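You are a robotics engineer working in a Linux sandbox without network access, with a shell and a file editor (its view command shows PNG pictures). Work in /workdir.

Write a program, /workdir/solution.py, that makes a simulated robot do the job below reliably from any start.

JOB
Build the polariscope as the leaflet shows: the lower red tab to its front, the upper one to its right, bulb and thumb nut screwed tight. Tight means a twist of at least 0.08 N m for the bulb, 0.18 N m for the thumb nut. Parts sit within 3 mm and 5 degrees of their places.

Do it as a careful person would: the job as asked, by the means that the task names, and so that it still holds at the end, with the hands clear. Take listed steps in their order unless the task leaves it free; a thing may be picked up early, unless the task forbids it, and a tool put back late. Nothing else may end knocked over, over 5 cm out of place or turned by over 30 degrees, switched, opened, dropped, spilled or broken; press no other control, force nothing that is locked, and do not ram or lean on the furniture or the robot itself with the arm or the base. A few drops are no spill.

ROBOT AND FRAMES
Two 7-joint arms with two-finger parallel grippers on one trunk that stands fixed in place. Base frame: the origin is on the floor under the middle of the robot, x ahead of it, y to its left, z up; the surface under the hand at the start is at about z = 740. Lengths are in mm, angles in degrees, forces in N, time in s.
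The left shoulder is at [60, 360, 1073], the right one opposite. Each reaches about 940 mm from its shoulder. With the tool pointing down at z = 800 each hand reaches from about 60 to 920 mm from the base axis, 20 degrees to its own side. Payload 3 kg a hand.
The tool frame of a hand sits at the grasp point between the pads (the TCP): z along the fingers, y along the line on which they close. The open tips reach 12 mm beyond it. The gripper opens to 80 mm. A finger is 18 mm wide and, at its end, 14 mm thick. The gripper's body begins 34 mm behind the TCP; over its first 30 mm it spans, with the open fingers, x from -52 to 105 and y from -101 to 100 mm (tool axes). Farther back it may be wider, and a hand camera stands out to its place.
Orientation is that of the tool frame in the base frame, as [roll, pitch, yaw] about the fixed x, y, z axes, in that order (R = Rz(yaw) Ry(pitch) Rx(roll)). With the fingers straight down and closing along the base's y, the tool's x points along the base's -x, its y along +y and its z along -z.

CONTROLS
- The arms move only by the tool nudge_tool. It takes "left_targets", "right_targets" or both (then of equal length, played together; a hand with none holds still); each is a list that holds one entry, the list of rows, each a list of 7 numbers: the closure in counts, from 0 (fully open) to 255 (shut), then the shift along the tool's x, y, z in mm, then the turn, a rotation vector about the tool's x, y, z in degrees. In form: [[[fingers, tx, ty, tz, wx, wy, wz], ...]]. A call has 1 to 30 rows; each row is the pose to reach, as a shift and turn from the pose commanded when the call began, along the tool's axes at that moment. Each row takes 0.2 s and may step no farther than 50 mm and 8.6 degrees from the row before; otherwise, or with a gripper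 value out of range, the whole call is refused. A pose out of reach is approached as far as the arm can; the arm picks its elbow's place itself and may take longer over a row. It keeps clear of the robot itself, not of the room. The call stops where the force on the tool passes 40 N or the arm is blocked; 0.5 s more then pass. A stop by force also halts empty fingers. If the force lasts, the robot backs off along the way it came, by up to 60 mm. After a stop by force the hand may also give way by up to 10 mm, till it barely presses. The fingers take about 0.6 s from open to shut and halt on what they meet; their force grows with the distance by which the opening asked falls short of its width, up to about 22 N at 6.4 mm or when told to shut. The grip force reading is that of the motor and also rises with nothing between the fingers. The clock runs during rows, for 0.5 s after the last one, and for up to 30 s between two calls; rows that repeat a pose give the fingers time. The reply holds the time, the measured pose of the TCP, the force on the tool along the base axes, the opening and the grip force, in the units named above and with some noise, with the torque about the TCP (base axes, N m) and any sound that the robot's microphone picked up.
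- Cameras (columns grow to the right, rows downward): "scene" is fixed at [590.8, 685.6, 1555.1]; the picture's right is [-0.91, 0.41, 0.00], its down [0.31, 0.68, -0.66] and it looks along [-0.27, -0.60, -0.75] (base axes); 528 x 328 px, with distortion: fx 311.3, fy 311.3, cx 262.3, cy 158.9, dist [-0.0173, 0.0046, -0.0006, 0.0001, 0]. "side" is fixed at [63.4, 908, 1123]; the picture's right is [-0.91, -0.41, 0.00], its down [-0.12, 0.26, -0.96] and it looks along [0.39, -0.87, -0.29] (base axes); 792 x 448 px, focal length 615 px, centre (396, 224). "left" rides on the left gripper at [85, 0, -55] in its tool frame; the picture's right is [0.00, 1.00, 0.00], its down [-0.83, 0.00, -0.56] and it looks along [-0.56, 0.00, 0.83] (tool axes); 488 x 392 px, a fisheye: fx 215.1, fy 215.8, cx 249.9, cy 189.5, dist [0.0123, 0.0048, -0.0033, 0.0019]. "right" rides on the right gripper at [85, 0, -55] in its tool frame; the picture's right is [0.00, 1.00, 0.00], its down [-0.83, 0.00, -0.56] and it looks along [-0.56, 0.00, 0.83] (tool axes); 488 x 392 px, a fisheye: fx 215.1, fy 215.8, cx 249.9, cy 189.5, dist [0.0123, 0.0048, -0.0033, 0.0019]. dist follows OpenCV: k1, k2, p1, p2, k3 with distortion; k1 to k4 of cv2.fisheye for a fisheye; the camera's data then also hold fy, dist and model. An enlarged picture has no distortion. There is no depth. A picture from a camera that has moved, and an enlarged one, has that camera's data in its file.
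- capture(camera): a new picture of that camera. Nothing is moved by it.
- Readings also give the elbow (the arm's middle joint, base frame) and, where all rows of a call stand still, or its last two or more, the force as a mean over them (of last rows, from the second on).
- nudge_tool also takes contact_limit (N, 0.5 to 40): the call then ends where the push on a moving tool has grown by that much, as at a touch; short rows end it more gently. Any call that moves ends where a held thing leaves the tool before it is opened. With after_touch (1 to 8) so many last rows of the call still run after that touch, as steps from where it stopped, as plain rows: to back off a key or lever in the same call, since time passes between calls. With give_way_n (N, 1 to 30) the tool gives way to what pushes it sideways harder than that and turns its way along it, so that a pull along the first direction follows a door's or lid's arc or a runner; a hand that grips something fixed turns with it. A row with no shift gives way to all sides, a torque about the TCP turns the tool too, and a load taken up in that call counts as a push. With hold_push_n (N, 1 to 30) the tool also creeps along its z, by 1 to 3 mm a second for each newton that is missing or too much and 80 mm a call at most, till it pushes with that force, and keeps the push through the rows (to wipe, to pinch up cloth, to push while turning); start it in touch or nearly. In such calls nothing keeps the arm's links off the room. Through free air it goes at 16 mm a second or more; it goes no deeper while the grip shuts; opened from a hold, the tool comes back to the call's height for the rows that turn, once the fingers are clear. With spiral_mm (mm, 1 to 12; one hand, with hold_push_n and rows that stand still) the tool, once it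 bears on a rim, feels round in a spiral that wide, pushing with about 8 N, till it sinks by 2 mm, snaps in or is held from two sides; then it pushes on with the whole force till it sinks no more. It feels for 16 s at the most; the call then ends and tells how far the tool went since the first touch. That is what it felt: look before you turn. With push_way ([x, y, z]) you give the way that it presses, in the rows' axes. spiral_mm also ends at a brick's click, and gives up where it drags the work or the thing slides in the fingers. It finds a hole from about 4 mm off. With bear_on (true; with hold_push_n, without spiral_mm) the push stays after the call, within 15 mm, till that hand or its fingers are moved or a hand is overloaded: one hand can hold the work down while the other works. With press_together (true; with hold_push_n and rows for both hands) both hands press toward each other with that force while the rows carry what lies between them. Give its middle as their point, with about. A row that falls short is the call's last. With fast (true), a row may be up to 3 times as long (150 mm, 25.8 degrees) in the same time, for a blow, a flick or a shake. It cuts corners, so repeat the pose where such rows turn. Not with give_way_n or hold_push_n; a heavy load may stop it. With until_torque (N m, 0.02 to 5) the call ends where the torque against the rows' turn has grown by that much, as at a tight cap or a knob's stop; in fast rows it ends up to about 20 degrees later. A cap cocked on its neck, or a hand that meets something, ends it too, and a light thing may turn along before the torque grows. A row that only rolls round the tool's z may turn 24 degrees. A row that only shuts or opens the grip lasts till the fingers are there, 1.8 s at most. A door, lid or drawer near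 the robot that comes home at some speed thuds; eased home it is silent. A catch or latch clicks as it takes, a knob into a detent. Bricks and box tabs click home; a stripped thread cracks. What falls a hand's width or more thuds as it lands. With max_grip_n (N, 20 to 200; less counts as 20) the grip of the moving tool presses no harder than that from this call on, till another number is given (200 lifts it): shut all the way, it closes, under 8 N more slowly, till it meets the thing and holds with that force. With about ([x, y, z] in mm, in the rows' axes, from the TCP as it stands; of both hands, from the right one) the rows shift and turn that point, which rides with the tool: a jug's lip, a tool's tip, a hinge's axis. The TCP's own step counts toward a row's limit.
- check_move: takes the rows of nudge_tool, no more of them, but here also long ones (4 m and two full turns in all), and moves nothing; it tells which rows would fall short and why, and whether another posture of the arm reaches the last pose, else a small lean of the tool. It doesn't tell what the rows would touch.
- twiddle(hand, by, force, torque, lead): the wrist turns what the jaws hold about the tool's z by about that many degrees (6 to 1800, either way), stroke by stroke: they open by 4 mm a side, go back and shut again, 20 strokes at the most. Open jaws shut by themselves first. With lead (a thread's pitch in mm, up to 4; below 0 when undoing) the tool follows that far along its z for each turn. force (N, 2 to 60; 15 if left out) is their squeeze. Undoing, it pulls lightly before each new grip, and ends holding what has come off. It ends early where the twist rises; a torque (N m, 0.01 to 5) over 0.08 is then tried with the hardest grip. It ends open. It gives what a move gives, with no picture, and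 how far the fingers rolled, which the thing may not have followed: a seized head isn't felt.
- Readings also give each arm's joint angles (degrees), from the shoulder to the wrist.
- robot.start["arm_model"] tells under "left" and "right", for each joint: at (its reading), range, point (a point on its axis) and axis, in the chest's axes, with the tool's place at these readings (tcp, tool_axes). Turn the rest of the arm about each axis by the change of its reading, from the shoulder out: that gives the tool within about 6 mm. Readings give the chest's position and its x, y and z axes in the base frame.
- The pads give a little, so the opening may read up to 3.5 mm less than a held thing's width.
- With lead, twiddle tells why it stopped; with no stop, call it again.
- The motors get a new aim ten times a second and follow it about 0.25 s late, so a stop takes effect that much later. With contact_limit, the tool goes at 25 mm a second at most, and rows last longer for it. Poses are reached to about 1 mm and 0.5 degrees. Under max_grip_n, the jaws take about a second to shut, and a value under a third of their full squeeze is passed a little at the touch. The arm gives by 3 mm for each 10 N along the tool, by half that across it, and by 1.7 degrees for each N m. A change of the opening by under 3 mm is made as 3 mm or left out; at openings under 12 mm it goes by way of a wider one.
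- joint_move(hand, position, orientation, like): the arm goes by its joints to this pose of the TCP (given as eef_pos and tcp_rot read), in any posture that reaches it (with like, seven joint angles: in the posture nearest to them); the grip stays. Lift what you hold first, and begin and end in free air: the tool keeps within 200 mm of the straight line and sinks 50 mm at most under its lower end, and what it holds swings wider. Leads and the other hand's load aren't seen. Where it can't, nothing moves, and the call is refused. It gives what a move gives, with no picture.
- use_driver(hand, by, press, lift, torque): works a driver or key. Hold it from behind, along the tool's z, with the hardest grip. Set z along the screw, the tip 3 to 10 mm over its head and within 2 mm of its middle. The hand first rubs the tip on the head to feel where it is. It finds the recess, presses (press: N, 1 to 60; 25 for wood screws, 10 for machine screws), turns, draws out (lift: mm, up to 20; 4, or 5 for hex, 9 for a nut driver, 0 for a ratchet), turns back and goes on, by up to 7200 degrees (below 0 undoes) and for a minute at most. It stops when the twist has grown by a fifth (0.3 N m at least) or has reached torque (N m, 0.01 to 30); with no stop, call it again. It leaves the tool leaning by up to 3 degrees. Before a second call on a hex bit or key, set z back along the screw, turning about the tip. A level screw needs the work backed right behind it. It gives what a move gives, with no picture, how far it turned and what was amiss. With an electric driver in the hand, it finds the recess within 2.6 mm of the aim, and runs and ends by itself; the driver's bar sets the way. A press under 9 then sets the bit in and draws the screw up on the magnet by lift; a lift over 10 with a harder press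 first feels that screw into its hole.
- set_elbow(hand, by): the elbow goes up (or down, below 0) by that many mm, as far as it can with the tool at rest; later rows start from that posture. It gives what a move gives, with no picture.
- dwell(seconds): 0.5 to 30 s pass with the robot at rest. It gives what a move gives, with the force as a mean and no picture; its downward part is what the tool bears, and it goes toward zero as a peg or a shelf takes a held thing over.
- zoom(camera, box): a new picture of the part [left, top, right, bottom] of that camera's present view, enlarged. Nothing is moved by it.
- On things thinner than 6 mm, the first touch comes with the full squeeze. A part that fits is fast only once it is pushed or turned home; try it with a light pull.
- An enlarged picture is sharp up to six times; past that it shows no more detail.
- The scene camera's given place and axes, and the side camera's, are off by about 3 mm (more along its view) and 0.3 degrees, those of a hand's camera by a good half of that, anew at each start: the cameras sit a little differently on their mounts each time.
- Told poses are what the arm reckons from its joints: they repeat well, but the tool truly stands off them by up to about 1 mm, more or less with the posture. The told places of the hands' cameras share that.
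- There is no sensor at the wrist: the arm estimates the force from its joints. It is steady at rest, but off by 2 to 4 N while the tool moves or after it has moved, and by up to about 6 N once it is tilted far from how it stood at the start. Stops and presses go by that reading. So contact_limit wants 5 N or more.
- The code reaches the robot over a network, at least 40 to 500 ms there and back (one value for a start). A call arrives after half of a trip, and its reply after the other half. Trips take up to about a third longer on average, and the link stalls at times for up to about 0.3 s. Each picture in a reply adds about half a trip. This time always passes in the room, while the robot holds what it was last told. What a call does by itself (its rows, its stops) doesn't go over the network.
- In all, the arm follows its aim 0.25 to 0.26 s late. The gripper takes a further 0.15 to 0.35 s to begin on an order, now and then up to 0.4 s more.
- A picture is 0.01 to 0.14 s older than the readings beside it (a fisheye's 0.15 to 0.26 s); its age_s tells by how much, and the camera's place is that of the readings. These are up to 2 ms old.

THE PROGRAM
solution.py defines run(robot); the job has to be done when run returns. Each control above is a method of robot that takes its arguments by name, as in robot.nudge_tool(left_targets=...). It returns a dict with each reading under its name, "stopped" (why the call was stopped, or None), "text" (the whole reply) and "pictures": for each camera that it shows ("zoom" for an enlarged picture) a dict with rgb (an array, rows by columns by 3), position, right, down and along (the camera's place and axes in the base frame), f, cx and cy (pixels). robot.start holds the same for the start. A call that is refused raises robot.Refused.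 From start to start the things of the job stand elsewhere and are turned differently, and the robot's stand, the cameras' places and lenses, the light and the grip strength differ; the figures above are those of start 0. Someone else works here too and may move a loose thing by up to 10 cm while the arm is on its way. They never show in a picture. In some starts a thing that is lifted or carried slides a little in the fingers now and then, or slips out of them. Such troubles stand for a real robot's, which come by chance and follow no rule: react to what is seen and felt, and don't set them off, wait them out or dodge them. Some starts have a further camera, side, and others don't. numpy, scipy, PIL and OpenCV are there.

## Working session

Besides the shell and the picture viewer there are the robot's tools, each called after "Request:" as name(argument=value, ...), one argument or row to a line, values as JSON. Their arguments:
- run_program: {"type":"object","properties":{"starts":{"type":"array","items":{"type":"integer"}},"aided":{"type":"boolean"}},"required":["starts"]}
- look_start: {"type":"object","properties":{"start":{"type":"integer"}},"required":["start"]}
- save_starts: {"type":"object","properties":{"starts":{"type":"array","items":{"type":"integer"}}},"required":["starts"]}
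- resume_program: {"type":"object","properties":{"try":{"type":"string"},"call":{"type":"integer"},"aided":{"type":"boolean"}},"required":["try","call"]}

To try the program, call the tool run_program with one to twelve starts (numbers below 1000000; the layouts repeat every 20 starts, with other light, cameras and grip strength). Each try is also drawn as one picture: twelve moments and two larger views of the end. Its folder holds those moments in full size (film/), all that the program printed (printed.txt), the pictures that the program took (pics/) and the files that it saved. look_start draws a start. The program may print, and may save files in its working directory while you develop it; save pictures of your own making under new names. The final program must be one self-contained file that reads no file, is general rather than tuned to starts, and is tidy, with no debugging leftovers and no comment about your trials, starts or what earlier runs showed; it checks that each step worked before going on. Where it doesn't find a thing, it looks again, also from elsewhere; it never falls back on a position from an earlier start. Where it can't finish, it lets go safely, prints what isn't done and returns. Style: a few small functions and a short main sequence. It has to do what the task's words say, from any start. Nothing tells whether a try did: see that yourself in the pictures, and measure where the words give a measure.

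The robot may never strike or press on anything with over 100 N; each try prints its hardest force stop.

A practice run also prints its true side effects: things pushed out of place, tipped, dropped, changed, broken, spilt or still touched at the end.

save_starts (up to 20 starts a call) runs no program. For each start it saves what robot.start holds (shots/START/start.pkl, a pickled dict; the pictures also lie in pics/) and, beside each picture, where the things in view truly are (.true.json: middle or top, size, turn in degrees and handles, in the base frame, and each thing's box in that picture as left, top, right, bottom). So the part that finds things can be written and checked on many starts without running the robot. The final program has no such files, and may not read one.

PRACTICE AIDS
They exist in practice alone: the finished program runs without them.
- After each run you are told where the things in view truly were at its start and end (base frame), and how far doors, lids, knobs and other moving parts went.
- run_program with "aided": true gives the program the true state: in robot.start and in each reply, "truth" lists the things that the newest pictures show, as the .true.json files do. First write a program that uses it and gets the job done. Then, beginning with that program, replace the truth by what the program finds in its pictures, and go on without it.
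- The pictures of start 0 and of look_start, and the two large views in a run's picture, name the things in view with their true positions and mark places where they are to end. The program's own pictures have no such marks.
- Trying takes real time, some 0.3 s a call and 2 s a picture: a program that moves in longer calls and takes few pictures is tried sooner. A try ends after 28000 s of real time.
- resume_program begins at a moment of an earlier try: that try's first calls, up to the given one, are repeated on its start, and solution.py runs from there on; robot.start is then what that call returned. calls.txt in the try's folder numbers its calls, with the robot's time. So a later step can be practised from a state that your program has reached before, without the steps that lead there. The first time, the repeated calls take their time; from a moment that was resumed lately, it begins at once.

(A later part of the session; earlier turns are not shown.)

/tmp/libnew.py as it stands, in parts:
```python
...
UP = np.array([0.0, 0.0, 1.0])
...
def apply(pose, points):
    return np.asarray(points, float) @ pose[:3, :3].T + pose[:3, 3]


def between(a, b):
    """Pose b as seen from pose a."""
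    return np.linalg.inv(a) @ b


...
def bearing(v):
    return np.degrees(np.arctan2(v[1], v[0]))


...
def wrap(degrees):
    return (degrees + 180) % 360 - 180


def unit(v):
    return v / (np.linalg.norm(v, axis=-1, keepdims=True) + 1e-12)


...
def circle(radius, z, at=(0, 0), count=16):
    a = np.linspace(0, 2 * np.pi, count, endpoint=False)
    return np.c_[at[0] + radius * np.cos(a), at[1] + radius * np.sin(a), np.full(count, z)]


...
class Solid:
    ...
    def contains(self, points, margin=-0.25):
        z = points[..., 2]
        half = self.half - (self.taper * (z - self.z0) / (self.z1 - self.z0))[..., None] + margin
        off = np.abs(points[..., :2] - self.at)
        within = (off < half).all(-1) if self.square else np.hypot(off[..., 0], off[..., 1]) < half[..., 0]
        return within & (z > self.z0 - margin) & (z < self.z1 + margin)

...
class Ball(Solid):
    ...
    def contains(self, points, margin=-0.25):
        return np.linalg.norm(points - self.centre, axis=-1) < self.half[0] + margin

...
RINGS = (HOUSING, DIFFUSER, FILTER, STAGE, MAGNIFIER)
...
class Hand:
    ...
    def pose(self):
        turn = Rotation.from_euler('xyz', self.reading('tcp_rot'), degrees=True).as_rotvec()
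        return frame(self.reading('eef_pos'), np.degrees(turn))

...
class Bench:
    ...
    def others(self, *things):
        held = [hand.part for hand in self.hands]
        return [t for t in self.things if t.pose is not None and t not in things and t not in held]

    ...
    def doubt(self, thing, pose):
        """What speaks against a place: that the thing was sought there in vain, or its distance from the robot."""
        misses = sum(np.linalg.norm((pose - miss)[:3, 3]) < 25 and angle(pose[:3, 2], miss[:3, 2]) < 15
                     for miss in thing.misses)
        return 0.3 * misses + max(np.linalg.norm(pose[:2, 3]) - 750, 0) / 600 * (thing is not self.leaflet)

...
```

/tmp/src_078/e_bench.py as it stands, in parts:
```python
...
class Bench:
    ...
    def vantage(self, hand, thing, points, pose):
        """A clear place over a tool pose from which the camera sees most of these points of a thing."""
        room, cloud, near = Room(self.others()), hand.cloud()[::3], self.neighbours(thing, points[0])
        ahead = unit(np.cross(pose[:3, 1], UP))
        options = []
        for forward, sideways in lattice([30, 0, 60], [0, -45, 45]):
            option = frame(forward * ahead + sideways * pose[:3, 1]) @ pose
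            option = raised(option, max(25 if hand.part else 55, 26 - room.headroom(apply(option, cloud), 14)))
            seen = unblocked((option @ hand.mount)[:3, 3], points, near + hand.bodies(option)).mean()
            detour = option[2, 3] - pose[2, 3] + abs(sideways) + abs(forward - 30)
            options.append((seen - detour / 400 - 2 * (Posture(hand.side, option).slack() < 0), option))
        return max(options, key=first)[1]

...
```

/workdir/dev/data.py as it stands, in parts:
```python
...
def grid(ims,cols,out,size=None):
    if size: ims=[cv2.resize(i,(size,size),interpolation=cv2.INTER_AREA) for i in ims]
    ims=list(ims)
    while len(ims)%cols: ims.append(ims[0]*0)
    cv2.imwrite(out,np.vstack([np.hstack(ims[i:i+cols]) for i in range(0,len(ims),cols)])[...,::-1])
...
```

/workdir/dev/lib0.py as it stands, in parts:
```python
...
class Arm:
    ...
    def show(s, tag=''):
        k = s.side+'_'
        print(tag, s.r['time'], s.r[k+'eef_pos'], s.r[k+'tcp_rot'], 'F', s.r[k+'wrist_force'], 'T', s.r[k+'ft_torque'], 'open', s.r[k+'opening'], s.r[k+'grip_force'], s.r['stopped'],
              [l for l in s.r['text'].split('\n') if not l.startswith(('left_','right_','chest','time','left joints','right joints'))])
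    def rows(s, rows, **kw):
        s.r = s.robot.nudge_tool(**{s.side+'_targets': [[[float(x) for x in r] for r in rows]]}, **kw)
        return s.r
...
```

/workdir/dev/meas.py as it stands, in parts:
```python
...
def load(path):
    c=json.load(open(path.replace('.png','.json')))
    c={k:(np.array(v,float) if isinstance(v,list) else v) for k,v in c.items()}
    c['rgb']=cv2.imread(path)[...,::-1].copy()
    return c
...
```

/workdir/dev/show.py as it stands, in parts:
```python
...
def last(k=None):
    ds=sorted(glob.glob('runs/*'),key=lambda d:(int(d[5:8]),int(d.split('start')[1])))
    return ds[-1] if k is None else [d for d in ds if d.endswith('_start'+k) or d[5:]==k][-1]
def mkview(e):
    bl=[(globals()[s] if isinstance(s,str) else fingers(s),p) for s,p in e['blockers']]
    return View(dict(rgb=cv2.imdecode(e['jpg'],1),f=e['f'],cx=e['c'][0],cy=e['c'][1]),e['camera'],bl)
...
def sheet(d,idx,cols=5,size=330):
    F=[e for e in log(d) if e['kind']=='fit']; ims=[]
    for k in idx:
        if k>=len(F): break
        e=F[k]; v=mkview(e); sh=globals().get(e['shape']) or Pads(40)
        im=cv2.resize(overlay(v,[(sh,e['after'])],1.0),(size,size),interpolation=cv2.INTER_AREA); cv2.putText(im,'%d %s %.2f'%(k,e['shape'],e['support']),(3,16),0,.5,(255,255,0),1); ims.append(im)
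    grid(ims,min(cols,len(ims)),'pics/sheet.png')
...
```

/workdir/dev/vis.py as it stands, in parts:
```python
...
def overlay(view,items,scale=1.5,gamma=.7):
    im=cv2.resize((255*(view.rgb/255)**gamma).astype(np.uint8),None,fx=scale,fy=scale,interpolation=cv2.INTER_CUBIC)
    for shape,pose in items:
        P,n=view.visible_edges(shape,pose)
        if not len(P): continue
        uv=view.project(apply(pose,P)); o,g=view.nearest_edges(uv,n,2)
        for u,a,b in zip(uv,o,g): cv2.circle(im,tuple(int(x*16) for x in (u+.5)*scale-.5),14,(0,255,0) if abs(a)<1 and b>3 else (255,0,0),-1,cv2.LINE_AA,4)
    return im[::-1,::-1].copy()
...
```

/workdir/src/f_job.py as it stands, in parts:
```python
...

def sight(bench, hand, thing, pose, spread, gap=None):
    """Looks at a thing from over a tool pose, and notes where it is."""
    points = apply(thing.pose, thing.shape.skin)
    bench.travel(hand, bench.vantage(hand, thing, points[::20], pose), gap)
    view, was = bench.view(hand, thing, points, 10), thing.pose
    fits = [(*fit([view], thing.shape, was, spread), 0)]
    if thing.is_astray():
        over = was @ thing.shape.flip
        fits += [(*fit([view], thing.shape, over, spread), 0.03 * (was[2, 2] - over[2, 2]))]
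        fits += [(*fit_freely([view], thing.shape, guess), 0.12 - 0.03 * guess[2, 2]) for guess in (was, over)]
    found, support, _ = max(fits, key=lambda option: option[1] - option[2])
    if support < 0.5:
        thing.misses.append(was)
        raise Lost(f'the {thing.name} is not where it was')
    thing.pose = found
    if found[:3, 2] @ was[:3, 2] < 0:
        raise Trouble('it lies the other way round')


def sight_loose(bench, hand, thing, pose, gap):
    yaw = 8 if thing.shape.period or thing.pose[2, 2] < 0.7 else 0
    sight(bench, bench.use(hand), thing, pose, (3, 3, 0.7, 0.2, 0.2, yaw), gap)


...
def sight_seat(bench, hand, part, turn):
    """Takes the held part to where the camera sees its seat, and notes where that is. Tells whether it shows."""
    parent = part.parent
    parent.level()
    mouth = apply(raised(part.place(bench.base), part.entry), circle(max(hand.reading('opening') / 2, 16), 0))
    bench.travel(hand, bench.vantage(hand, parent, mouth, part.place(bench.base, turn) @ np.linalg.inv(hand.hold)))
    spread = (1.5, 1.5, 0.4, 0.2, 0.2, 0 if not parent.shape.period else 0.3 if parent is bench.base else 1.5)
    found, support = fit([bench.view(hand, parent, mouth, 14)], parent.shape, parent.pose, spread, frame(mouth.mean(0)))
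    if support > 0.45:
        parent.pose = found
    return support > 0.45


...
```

View /workdir/pics/sheet.png

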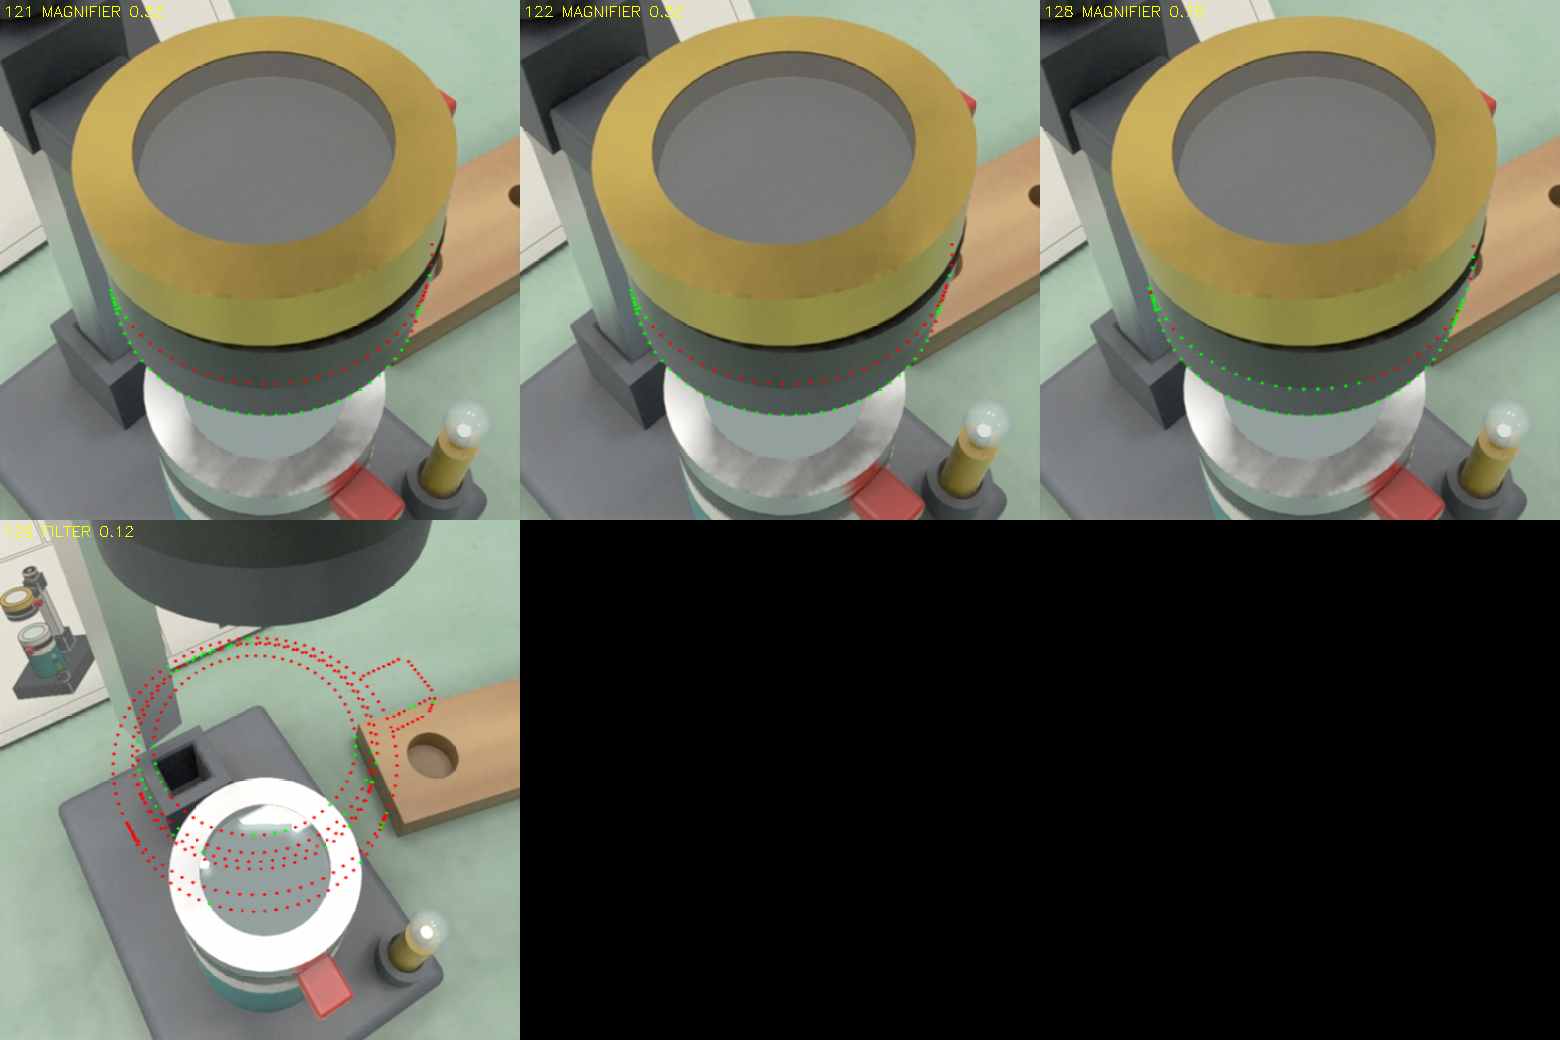

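```bash
cd /workdir; cat src/b_shapes.py | cut -c1-150 | head -150; sed -n 1,32p dev/tail.py | cut -c1-220
```

```text
# ---------------------------------------------------------------- shapes

def circle(radius, z, at=(0, 0), count=16):
    a = np.linspace(0, 2 * np.pi, count, endpoint=False)
    return np.c_[at[0] + radius * np.cos(a), at[1] + radius * np.sin(a), np.full(count, z)]


def line(a, b, count=8):
    return np.linspace(a, b, 2 * count + 1)[1::2]


def lattice(*axes):
    return np.stack(np.meshgrid(*axes, indexing='ij'), -1).reshape(-1, len(axes))


def straight_edge(a, b):
    """Points along an edge, each with the edge's direction."""
    way = np.subtract(b, a, dtype=float)
    points = line(a + 0.08 * way, b - 0.08 * way, int(np.clip(np.linalg.norm(way) / 1.5, 3, 20)))
    return np.c_[points, np.tile(unit(way), (len(points), 1))]


class Solid:
    """A round or square upright body. `half` is its half width at the foot and `taper` how much
    less that is at the top. `shows` names the edges that a picture can be matched with, and `lines`
    and `under` are the half widths of further outlines on its top and on its foot."""

    def __init__(self, half, z0, z1, at=(0, 0), taper=0.0, lines=(), under=(), square=False, shows='foot sides top'):
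        self.half, self.at = np.ones(2) * half, np.array(at, float)
        self.z0, self.z1, self.taper = z0, z1, taper
        self.lines, self.under, self.square, self.shows = lines, under, square, shows

    def contains(self, points, margin=-0.25):
        z = points[..., 2]
        half = self.half - (self.taper * (z - self.z0) / (self.z1 - self.z0))[..., None] + margin
        off = np.abs(points[..., :2] - self.at)
        within = (off < half).all(-1) if self.square else np.hypot(off[..., 0], off[..., 1]) < half[..., 0]
        return within & (z > self.z0 - margin) & (z < self.z1 + margin)

    def corners(self, half, z):
        return np.c_[self.at + np.array([(1, 1), (-1, 1), (-1, -1), (1, -1)]) * half, np.full(4, z)]

    def outline(self, half, z):
        if self.square:
            corners = self.corners(half, z)
            return np.vstack([straight_edge(corners[i - 1], corners[i]) for i in range(4)])
        points = circle(np.max(half), z, self.at, int(24 + 2 * np.max(half)))
        return np.c_[points, unit(np.cross(UP, points - [*self.at, z]))]

    def edges(self, eye):
        """The edges that could show from `eye`, the two sides of a round body among them."""
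        top = self.half - self.taper
        if self.square:
            sides = zip(self.corners(self.half, self.z0), self.corners(top, self.z1))
        else:
            to_eye = eye[:2] - self.at
            radius = self.half[0] - self.taper * (eye[2] - self.z0) / (self.z1 - self.z0)
            swing = np.arccos(np.clip(radius / (np.linalg.norm(to_eye) + 1e-9), -1, 1))
            ways = [np.array([np.cos(a), np.sin(a)]) for a in np.radians(bearing(to_eye)) + np.array([swing, -swing])]
            sides = [(np.r_[self.at + self.half * w, self.z0], np.r_[self.at + top * w, self.z1]) for w in ways]
        found = [straight_edge(a, b) for a, b in sides if 'sides' in self.shows]
        found += [self.outline(self.half, self.z0)] * ('foot' in self.shows)
        found += [self.outline(top, self.z1)] * ('top' in self.shows)
        found += [self.outline(half, self.z0) for half in self.under]
        return found + [self.outline(half, self.z1) for half in self.lines]

    def skin(self, step):
        """Points that cover the surface."""
        found = []
        heights = np.linspace(self.z0, self.z1, int((self.z1 - self.z0) / step) + 2)
        for z in heights:
            half = self.half - self.taper * (z - self.z0) / (self.z1 - self.z0)
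            flat = lattice(*[np.linspace(-h, h, int(2 * h / step) + 2) for h in half])
            reach = (np.abs(flat) / half).max(1, keepdims=True)
            if not self.square:
                flat = unit(flat) * reach * half
            if self.z0 < z < self.z1:
                flat = flat[reach[:, 0] > 0.999]
            found.append(np.c_[flat + self.at, np.full(len(flat), z)])
        return np.vstack(found)


def block(half, z0, z1, **more):
    return Solid(half, z0, z1, square=True, **more)


class Ball(Solid):
    def __init__(self, radius, z):
        super().__init__(radius, z - radius, z + radius)
        self.centre = z * UP

    def contains(self, points, margin=-0.25):
        return np.linalg.norm(points - self.centre, axis=-1) < self.half[0] + margin

    def edges(self, eye):
        towards = unit(eye - self.centre)
        across = unit(np.cross(towards, UP))
        spokes = circle(1, 0, count=40)[:, :2] @ [across, np.cross(towards, across)]
        return [np.c_[self.centre + self.half[0] * spokes, np.cross(towards, spokes)]]


class Shape:
    """Solids, and marks: points by the colour that they show from above. The shape looks the
    same every `period` degrees about its axis; 0 stands for a round one."""

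    def __init__(self, solids, period=0, step=2.0, **marks):
        self.solids, self.period = solids, period
        self.marks = {colour: np.vstack(points) for colour, points in marks.items()}
        self.skin = np.vstack([solid.skin(step) for solid in solids])
        self.lie = np.eye(4)                                           # its pose over a spot of the table
        self.flip = frame(self.skin[:, 2].max() * UP, (180, 0, 0))     # the same, upside down

    def lying(self, middle, height, roll=0.0, **marks):
        """The shape on its side, with the point `middle` `height` over the spot."""
        shape = Shape(self.solids, 360, **marks)
        shape.lie = frame(height * UP, (0, 90, 0)) @ upright(yaw=roll) @ frame(np.negative(middle))
        return shape

    def edges(self, eye):
        return np.vstack([edge for solid in self.solids for edge in solid.edges(eye)])

    def contains(self, points):
        return np.any([solid.contains(points) for solid in self.solids], 0)


def ring(height=12.0, at=(0, 0)):
    """A ring with the spigot that centres the next one."""
    return [Solid(29, 0, height, at, under=[26]), Solid(24.4, height, height + 4.3, at),
            Solid(24.4, height + 4.3, height + 5.5, at, taper=1.2, lines=[20], shows='top')]


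def border(half, z, count=5):
    corners = block(half, z, z + 1).corners(half, z)
    return np.vstack([line(corners[i - 1], corners[i], count) for i in range(4)])


def beside(*spots):
    """Points to both sides of a lying thing, each given by its distance from the axis and its place along it."""
    return [(0, side, z) for y, z in spots for side in {y, -y}]


LAMP_AXIS, ROD_HOLDER, COLUMN_SOCKET = (-25, 0), (-62, -43), (45, 0)
FLAT_RING = [Solid(29, 0, 12, lines=[20], under=[26])]

BASE = Shape([block((78, 58), 0, 34, shows=''),
              Solid(24.4, 34, 38.3, LAMP_AXIS),
              Solid(24.4, 38.3, 39.5, LAMP_AXIS, taper=1.15, lines=[19.85], shows='top'),
              Solid(12.1, 39.5, 48, LAMP_AXIS, lines=[8.6]), Solid(10.5, 34, 50, ROD_HOLDER, lines=[7.5]),


import pickle, time, traceback
_LOG, _R = [], {}
_NAMES = {id(v): k for k, v in list(globals().items()) if isinstance(v, Shape)}
def _note(kind, **kw):
    _LOG.append(dict(kind=kind, t=_R.get('t'), n=_R.get('n'), **kw))
class _Robot:
    def __init__(self, robot):
        self._r, self.start, self.Refused = robot, robot.start, robot.Refused
        _R.update(n=0, t=0)
    def __getattr__(self, name):
        f = getattr(self._r, name)
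        def call(**kw):
            r = f(**kw); _R['n'] += 1; _R['t'] = r.get('time', _R['t'])
            if r.get('truth'): _R['truth'] = r['truth']
            _note('call', name=name, args={k: v for k, v in kw.items()}, reply={k: v for k, v in r.items() if k not in ('pictures', 'truth')})
            return r
        return call
_fit = fit
def fit(views, shape, pose, spread, pivot=None):
    out = _fit(views, shape, pose, spread, pivot)
    if not _R.get('survey'):
        v = views[0]
        _note('fit', shape=_NAMES.get(id(shape), 'pads'), before=pose, after=out[0], support=out[1], spread=spread, pivot=pivot,
              jpg=cv2.imencode('.png', v.rgb)[1], camera=v.camera, f=v.focal, c=v.centre, truth=_R.get('truth'),
              blockers=[(_NAMES.get(id(s), None) or 2 * (s.solids[0].at[1] - 7), p) for s, p in v.blockers])
    return out
_survey = Bench.survey
def _sv(self, *a, **k):
    _R['survey'] = True
    try: return _survey(self, *a, **k)
```

```bash
cd /workdir; grep -n "^RINGS\|^ARM\b\|^ARM =" -A3 src/b_shapes.py | cut -c1-140; python3 - <<'E'
p='src/f_job.py'
s=open(p).read()
def sub(a,b):
    global s
    assert s.count(a)==1,(a,s.count(a)); s=s.replace(a,b)
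sub('''def sight(bench, hand, thing, pose, spread, gap=None):
''','''def likeliest(bench, thing, fits):
    """The best of several fits, each a pose, its support and a doubt. A ring looks much like the one under it,
    so a fit counts for nothing where it puts a ring's wall inside what is already built."""
    def is_free(pose):
        return all(t.shape.contains(apply(between(t.pose, pose), circle(27, 6))).mean() < 0.6 for t in built)

    built = [t for t in bench.others(thing) if t.fixed and thing.shape in RINGS]
    fits = [(pose, support * is_free(pose), doubt) for pose, support, doubt in fits]
    return max(fits, key=lambda option: option[1] - option[2])[:2]


def sight(bench, hand, thing, pose, spread, gap=None):
''')
sub('''    found, support, _ = max(fits, key=lambda option: option[1] - option[2])
    if support < 0.5:''','''    found, support = likeliest(bench, thing, fits)
    if support < 0.5:''')
sub('''    found, support, _ = max(fits, key=lambda option: option[1] - option[2])
    if support > 0.45:''','''    found, support = likeliest(bench, hand.part, fits)
    if support > 0.45:''')
open(p,'w').write(s)
E
cat src/[a-f]_*.py > /tmp/libnew.py; cat > dev/buried.py <<'E'
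import pickle,glob,sys,numpy as np,collections
sys.path.insert(0,'/tmp')
from libnew import *
import libnew
n=0;rows=[];second=[]
for d in sorted(glob.glob('/workdir/runs/0[6-9]*/log.pkl')):
    try: L=pickle.load(open(d,'rb'))
    except Exception: continue
    G=collections.defaultdict(list)
    for e in L:
        if e['kind']=='fit' and getattr(libnew,e['shape'],None) in RINGS: G[e['n']].append(e)
    for k,F in G.items():
        for e in F:
            e['b']=max([0]+[getattr(libnew,s).contains(apply(between(p,e['after']),circle(27,6))).mean() for s,p in e['blockers'] if isinstance(s,str) and hasattr(libnew,s)])
        n+=1
        best=max(F,key=lambda e:e['support'])
        if best['b']>0.15 and best['support']>0.4: rows.append((d.split('/')[-2],k,best['shape'],round(best['support'],2),round(best['b'],2),best['after'][:3,3].round(1)))
        for e in F:
            if e is not best and e['support']>max(0.45,best['support']-0.15) and np.linalg.norm((e['after']-best['after'])[:3,3])>4 and e['after'][2,2]>0 and best['after'][2,2]>0:
                second.append((d.split('/')[-2],k,e['shape'],round(best['support'],2),round(e['support'],2),round(e['b'],2),(e['after']-best['after'])[:3,3].round(1)))
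print(n,'views'); print(*rows,sep='\n'); print('rivals'); print(*list({r[:2]:r for r in second}.values())[-40:],sep='\n')
E
python3 dev/buried.py | sed 's/np.float64//g'
```

```text
172:ARM = Shape([block(14, 0, 26, lines=[6.25]), block((14.5, 12), 1, 11, at=(-28.5, 0))] + ring(at=(-70, 0)), 360,
173-            dark=[circle(24.5, 12, (-70, 0), 12), border(9, 22, 2), line((-15, 0, 12), (-42, 0, 12), 4)],
174-            table=[circle(6, 8, (-70, 0), 6), circle(37, 8, (-70, 0))[2:-1], circle(28, 13, count=8)[[0, 1, 2, 6, 7]],
175-                   [(-30, 21, 6), (-30, -21, 6)]])
--
201:RINGS = (HOUSING, DIFFUSER, FILTER, STAGE, MAGNIFIER)
202-RACK_HOLES = {BULB: [0], ROD: [-60, 60], COLUMN: [65, -65]}
203-PLAINEST_FIRST = [BASE, LEAFLET, RACK, HOUSING, MAGNIFIER, STAGE, FILTER, ARM, DIFFUSER, NUT, COLUMN, BULB, ROD]
204-
1326 views
('083_start266', 278, 'MAGNIFIER', (0.95), (1.0), array([593.8,  20.3, 914.5]))
('083_start266', 299, 'MAGNIFIER', (0.76), (1.0), array([592.7,  20.6, 927.8]))
rivals
('077_start194', 215, 'STAGE', (0.87), (0.84), (0.75), array([ -0.3,   0.3, -23.2]))
('083_start266', 278, 'MAGNIFIER', (0.95), (0.89), 0, array([ 0.8,  0.6, 26. ]))
```

```bash
cd /workdir; sed -i 's/circle(27, 6))).mean() < 0.6 for t in built/circle(27, 6))).mean() < 0.5 for t in built/' src/f_job.py; cat > dev/rivals.py <<'E'
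import pickle,glob,sys,numpy as np,collections
sys.path.insert(0,'/tmp')
from libnew import *
import libnew
pre=sys.argv[1]; n=0; out={}
for d in sorted(glob.glob('/workdir/runs/%s*/log.pkl'%pre)):
    L=pickle.load(open(d,'rb')); G=collections.defaultdict(list)
    for e in L:
        if e['kind']=='fit': G[e['n']].append(e)
    for k,F in G.items():
        n+=1; best=max(F,key=lambda e:e['support'])
        if len(F)==7:
            best=max(zip(F,(0,.05,.05,.03,.03,.03,.03)),key=lambda t:t[0]['support']-t[1])[0]
            for e in F:
                if e['support']>max(0.45,best['support']-0.12) and np.linalg.norm((e['after']-best['after'])[:3,3])>3.5:
                    out[d,k]=(d.split('/')[-2],k,e['shape'],'%.2f %.2f'%(best['support'],e['support']),(e['after']-best['after'])[:3,3].round(1).tolist(),'best moved',(best['after']-F[0]['before'])[:3,3].round(1).tolist())
print(n); print(*out.values(),sep='\n')
E
python3 dev/rivals.py '0[6-9]' | tail -40; python3 - <<'E'
import pickle,glob,sys,numpy as np
sys.path.insert(0,'/tmp')
from libnew import *
for d in sorted(glob.glob('/workdir/runs/083*/log.pkl')):
    L=pickle.load(open(d,'rb'))
    F=[e for e in L if e['kind']=='fit' and e['shape']=='FILTER' and tuple(e['spread'])==(1.5,1.5,0.5,0.2,0.2,5)]
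    print(d[-11:-8],' '.join('[%s %.1f -> %.1f s%.2f]'%('low' if e['after'][2,3]<900 else 'up',*[wrap(bearing(e[w][:3,0])-(180 if e['after'][2,3]<900 else -90)) for w in ('before','after')],e['support']) for e in F))
E
```

```text
2722
('077_start194', 215, 'STAGE', '0.86 0.84', [-0.2, 0.2, -23.3], 'best moved', [-0.2, 0.2, -3.8])
('083_start266', 278, 'MAGNIFIER', '0.95 0.89', [0.8, 0.6, 26.0], 'best moved', [-1.1, -0.9, -25.9])
260 [low -0.7 -> -0.9 s0.74] [up -1.0 -> -1.3 s0.70]
261 [low 0.0 -> -1.4 s0.72] [up -0.4 -> -1.4 s0.66]
262 [low -0.8 -> -0.5 s0.64] [up -0.1 -> 0.7 s0.59]
263 [low 1.4 -> -0.2 s0.72] [up 1.3 -> 0.7 s0.61]
264 [low -0.3 -> -0.1 s0.67] [up 0.4 -> -0.4 s0.68]
265 [low 0.4 -> 0.4 s0.70] [up -0.1 -> -0.1 s0.70]
266 [low -0.2 -> -0.0 s0.71]
267 [low -0.2 -> -0.5 s0.69] [up -1.2 -> -1.1 s0.67]
268 [low 2.1 -> 2.3 s0.67] [up 0.6 -> 0.4 s0.69]
269 [low -0.8 -> -0.4 s0.54] [up -1.0 -> -1.5 s0.60]
```

```bash
cd /workdir; python3 dev/show.py c 083_start261 20 62 | cut -c1-170 | grep -n -B16 -A8 "TROUBLE" | cut -d- -f2- | head -40; python3 dev/show.py t 083_start269 | grep -B6 -A5 TROUBLE | cut -c1-150
```

```text
runs/083_start261
   #20 r 12  [473.9, -87.8, 835.7] F [1.3, 0.7, 0.0] Tz 0.11 o 66.9 
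   #21 r 13  [427.5, -143.4, 812.6] F [1.2, 0.6, 0.0] Tz 0.14 o 66.9 
  f3 #22 BULB s0.85 d[ 0.1  1.7 -0.7] r[0.4 0.  0. ] 
   #23 r 7  [439.9, -168.5, 791.4] F [1.9, 2.0, 0.1] Tz 0.05 o 66.9 
   #24 r 13 {'contact_limit': 8.0} [441.1, -168.3, 756.1] F [2.6, 0.8, 0.6] Tz 0.1 o 66.9 
   #25 r 2  [441.2, -168.4, 756.2] F [2.6, 0.9, 0.6] Tz 0.13 o 51.3 
   #26 r 5  [441.3, -168.9, 780.5] F [2.0, 0.8, -2.9] Tz -0.06 o 51.3 
   #27 r 15  [509.6, -299.7, 932.6] F [1.5, 1.3, -0.9] Tz 0.1 o 51.3 
   #28 r 15  [578.8, -431.2, 774.8] F [0.9, 1.4, -0.5] Tz -0.01 o 50.9 
   #29 r 5 {'contact_limit': 8.0} [580.7, -430.9, 760.1] F [2.2, 0.2, -0.7] Tz 0.3 o 50.9 
   #30 r 5 {'contact_limit': 8.0} [580.5, -430.9, 758.9] F [1.7, 0.2, -1.1] Tz 0.13 o 50.9 stopped in row 5 (right hand): the force on the tool changed by as muc
   #31 r 2  [580.6, -431.0, 758.9] F [1.5, 0.5, -1.0] Tz 0.13 o 66.1 
14:  TROUBLE the bulb has come down in an unknown way
   #32 r 10  [490.1, -439.9, 899.4] F [0.1, 0.1, -1.0] Tz 0.01 o 66.1 
   #33 r 9  [400.2, -450.3, 1040.7] F [1.8, 1.6, -2.1] Tz 0.09 o 66.1 
   #34 l 11  [475.5, 229.0, 1050.8] F [0.2, -1.1, 0.6] Tz -0.1 o 80.2 
   #35 l 10  [540.1, 40.2, 1060.0] F [-1.2, -0.6, 0.1] Tz -0.18 o 80.2 
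   #37 l 12  [540.2, 279.9, 1060.4] F [0.4, -1.1, 1.1] Tz -0.22 o 80.2 
   #39 l 12  [400.3, 449.6, 1040.0] F [-0.9, -0.9, 1.8] Tz -0.13 o 80.2 
   #40 r 11  [475.6, -229.4, 1051.0] F [2.9, -0.3, 0.5] Tz 0.08 o 80.2 
   #41 r 10  [539.7, -40.0, 1060.0] F [2.2, 0.0, -0.9] Tz 0.12 o 80.2 
  f23 #83 DIFFUSER s0.70 d[ 0.1  0.1 -0.5] r[ 0. -0.  0.] 
  f24 #90 HOUSING s0.81 d[-0.2 -0.1 -0.9] r[ 0.  -0.1  0. ] 
  f29 #91 DIFFUSER s0.78 d[-0.2  0.2  5.7] r[-0.1 -0.  -0. ] 
  f32 #98 DIFFUSER s0.80 d[ 0.3 -0.3  0.1] r[ 0.1 -0.1  0. ] 
#98 t251 install lower filter
  f33 #102 FILTER s0.78 d[ 0.2  0.4 -0.8] r[ 0.   0.  -0.6] 
  TROUBLE the fingers shut to 0.0 mm on the lower filter
#118 t299 install lower filter
  f34 #122 FILTER s0.79 d[-0.2 -0.3 -0.8] r[ 0. -0. -0.] 
  f35 #128 DIFFUSER s0.75 d[-0.1 -0.2 -0.3] r[0.1 0.  0. ] 
  f37 #129 FILTER s0.71 d[-0.   0.   0.1] r[-0.2 -0.   1.9] 
  f43 #136 FILTER s0.78 d[ 0.3  0.  -0.9] r[ 0.   0.1 -1.8] 
```

```bash
cd /workdir; cat > dev/margins.py <<'E'
import pickle,glob,sys,numpy as np,collections
pre=sys.argv[1]; S=collections.defaultdict(list)
for d in sorted(glob.glob('/workdir/runs/%s*/log.pkl'%pre)):
    L=pickle.load(open(d,'rb')); G=collections.defaultdict(list)
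    for e in L:
        if e['kind']=='fit': G[e['n']].append(e)
    for k,F in G.items():
        best=max(F,key=lambda e:e['support']); sp=tuple(F[0]['spread'])
        kind='held' if len(F)==7 else {(3,3,.7):'loose',(1.5,1.5,.4):'seat',(1.5,1.5,1.5):'check',(1.5,1.5,.5):'tab'+('L' if best['after'][2,3]<900 else 'U'),(2,2,2.5):'pads',(2,2,1):'base',(1.5,1,1.5):'over'}.get(sp[:3],str(sp))
        S[kind,best['shape']].append((best['support'],d.split('/')[-2][-3:],k))
for key,v in sorted(S.items()):
    v.sort(); ok=[x for x in v if x[0]>0.3]
    if ok[0][0]<0.62: print(key,len(v),'median %.2f'%np.median([x[0] for x in v]),' '.join('%.2f(%s#%d)'%x for x in ok[:5]))
E
python3 dev/margins.py '0[78][367]'
```

```text
('check', 'NUT') 34 median 0.65 0.56(197#296) 0.57(199#306) 0.59(268#278) 0.59(188#275) 0.60(193#246)
('held', 'ARM') 35 median 0.77 0.61(193#192) 0.67(266#186) 0.67(265#248) 0.68(183#186) 0.68(263#223)
('held', 'FILTER') 68 median 0.76 0.59(262#137) 0.63(268#146) 0.64(188#288) 0.65(193#259) 0.65(263#290)
('loose', 'BULB') 57 median 0.82 0.40(189#42) 0.50(195#38) 0.70(184#22) 0.71(183#22) 0.72(264#23)
('loose', 'FILTER') 79 median 0.78 0.59(188#279) 0.60(196#180) 0.63(194#346) 0.64(268#137) 0.68(197#299)
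('loose', 'NUT') 38 median 0.65 0.59(195#231) 0.61(194#293) 0.61(203#203) 0.61(215#229) 0.61(263#233)
('loose', 'ROD') 34 median 0.90 0.54(186#148) 0.77(201#177) 0.81(261#204) 0.82(194#225) 0.83(262#169)
('seat', 'ARM') 68 median 0.72 0.59(197#328) 0.62(200#247) 0.63(262#279) 0.64(184#213) 0.65(260#235)
('seat', 'BASE') 136 median 0.79 0.52(201#201) 0.53(192#202) 0.62(197#220) 0.62(183#168) 0.62(184#174)
('seat', 'DIFFUSER') 34 median 0.71 0.58(184#115) 0.59(261#169) 0.59(193#112) 0.60(196#125) 0.60(262#136)
('tabL', 'FILTER') 35 median 0.70 0.54(269#155) 0.58(198#219) 0.59(184#146) 0.60(197#191) 0.61(201#173)
('tabU', 'FILTER') 34 median 0.70 0.59(262#312) 0.60(269#327) 0.61(263#320) 0.62(190#337) 0.62(188#316)
```

```bash
cd /workdir; cat > dev/pick.py <<'E'
import sys; sys.path.insert(0,'dev')
from show import *
ims=[]
for a in sys.argv[1:]:
    k,n=a.split('#'); F=[e for e in log(last(k)) if e['kind']=='fit' and e['n']==int(n)]; e=max(F,key=lambda e:e['support'])
    im=cv2.resize(overlay(mkview(e),[(globals()[e['shape']],e['after'])],1.0),(400,400),interpolation=cv2.INTER_AREA); cv2.putText(im,'%s %s %.2f'%(a,e['shape'],e['support']),(3,16),0,.5,(255,255,0),1); ims.append(im)
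    print(a,(e['after']-e['before'])[:3,3].round(1))
grid(ims,min(3,len(ims)),'pics/sheet.png')
E
python3 dev/pick.py 201#201 192#202 269#155 197#296 189#42 186#148
```

```text
Traceback (most recent call last):
  File "/workdir/dev/pick.py", line 5, in <module>
    k,n=a.split('#'); F=[e for e in log(last(k)) if e['kind']=='fit' and e['n']==int(n)]; e=max(F,key=lambda e:e['support'])
                                                                                            ~~~^^^^^^^^^^^^^^^^^^^^^^^^^^^^^
ValueError: max() iterable argument is empty
```

View /workdir/pics/sheet.png

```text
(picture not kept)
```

```bash
cd /workdir; python3 dev/pick.py 077_start201#201 077_start192#202 083_start269#155 077_start197#296 076_start189#42 076_start186#148
```

```text
077_start201#201 [ 1.4 -0.7 -0.3]
077_start192#202 [ 0.7 -0.  -0.3]
083_start269#155 [-0.   0.   0.1]
077_start197#296 [-0.5 -0.5  0.1]
076_start189#42 [-3.1 -4.  -8.7]
076_start186#148 [-0.2  0.5  0.1]
```

View /workdir/pics/sheet.png

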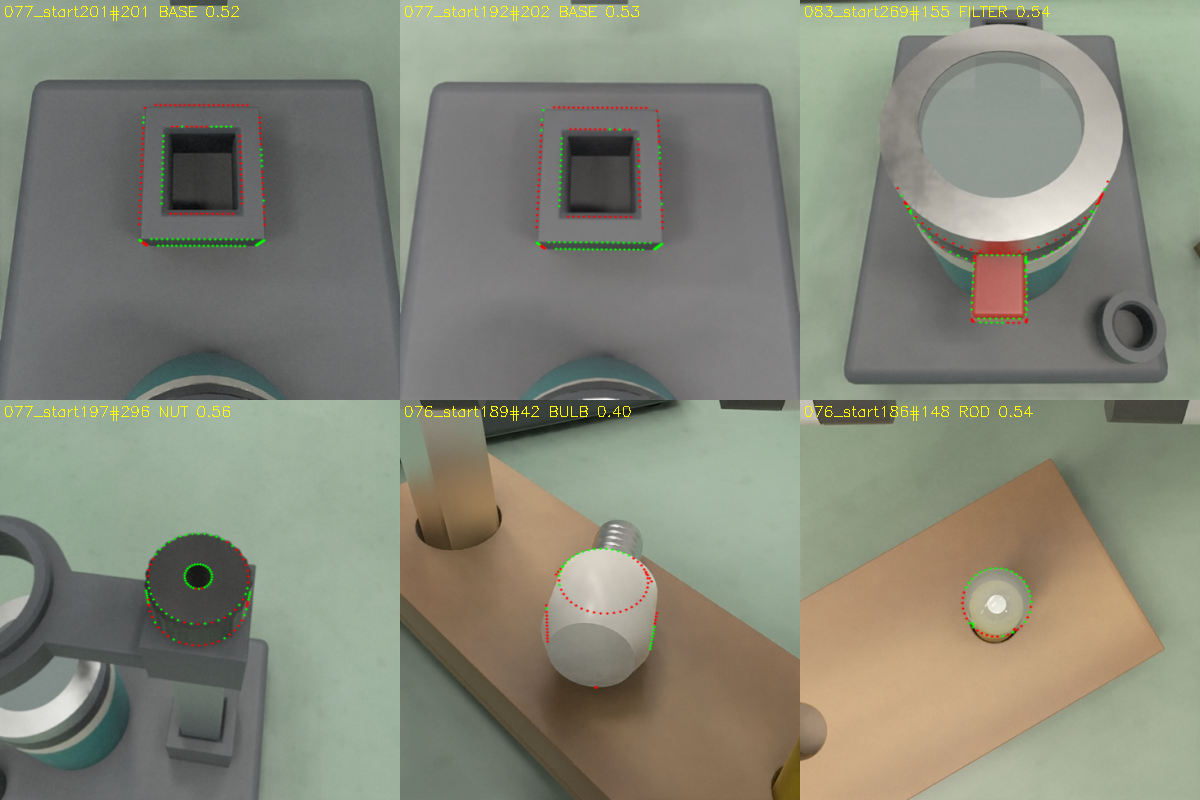

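```bash
cd /workdir; python3 - <<'E'
def edit(p,*pairs):
    s=open(p).read()
    for a,b in pairs:
        assert s.count(a)==1,(a,s.count(a)); s=s.replace(a,b)
    open(p,'w').write(s)
edit('src/f_job.py',
('''def sight(bench, hand, thing, pose, spread, gap=None):
    """Looks at a thing from over a tool pose, and notes where it is."""''','''def sight(bench, hand, thing, pose, spread, gap=None, least=0.4):
    """Looks at a thing from over a tool pose, and notes where it is. At `least` this share of its edges has to show."""'''),
('    if support < 0.5:\n','    if support < least:\n'),
('(3, 3, 0.7, 0.2, 0.2, yaw), gap)','(3, 3, 0.7, 0.2, 0.2, yaw), gap, least=0.5)'),
('''        parent.pose = found
    return support > 0.45''','''        parent.pose = found
    return support > 0.35'''))
edit('src/e_bench.py',
('''from which the camera sees most of these points of a thing."""''','''from which the camera sees most of these points of a thing.
        After a look in vain, another such place is preferred."""'''),
('''        ahead = unit(np.cross(pose[:3, 1], UP))
''','''        ahead, preferred = unit(np.cross(pose[:3, 1], UP)), (30, 60, 0)[len(thing.misses) % 3]
'''),
('abs(forward - 30)','abs(forward - preferred)'))
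E
awk 'length>120' src/*.py; sh dev/build.sh
```

```text
(no output)
```

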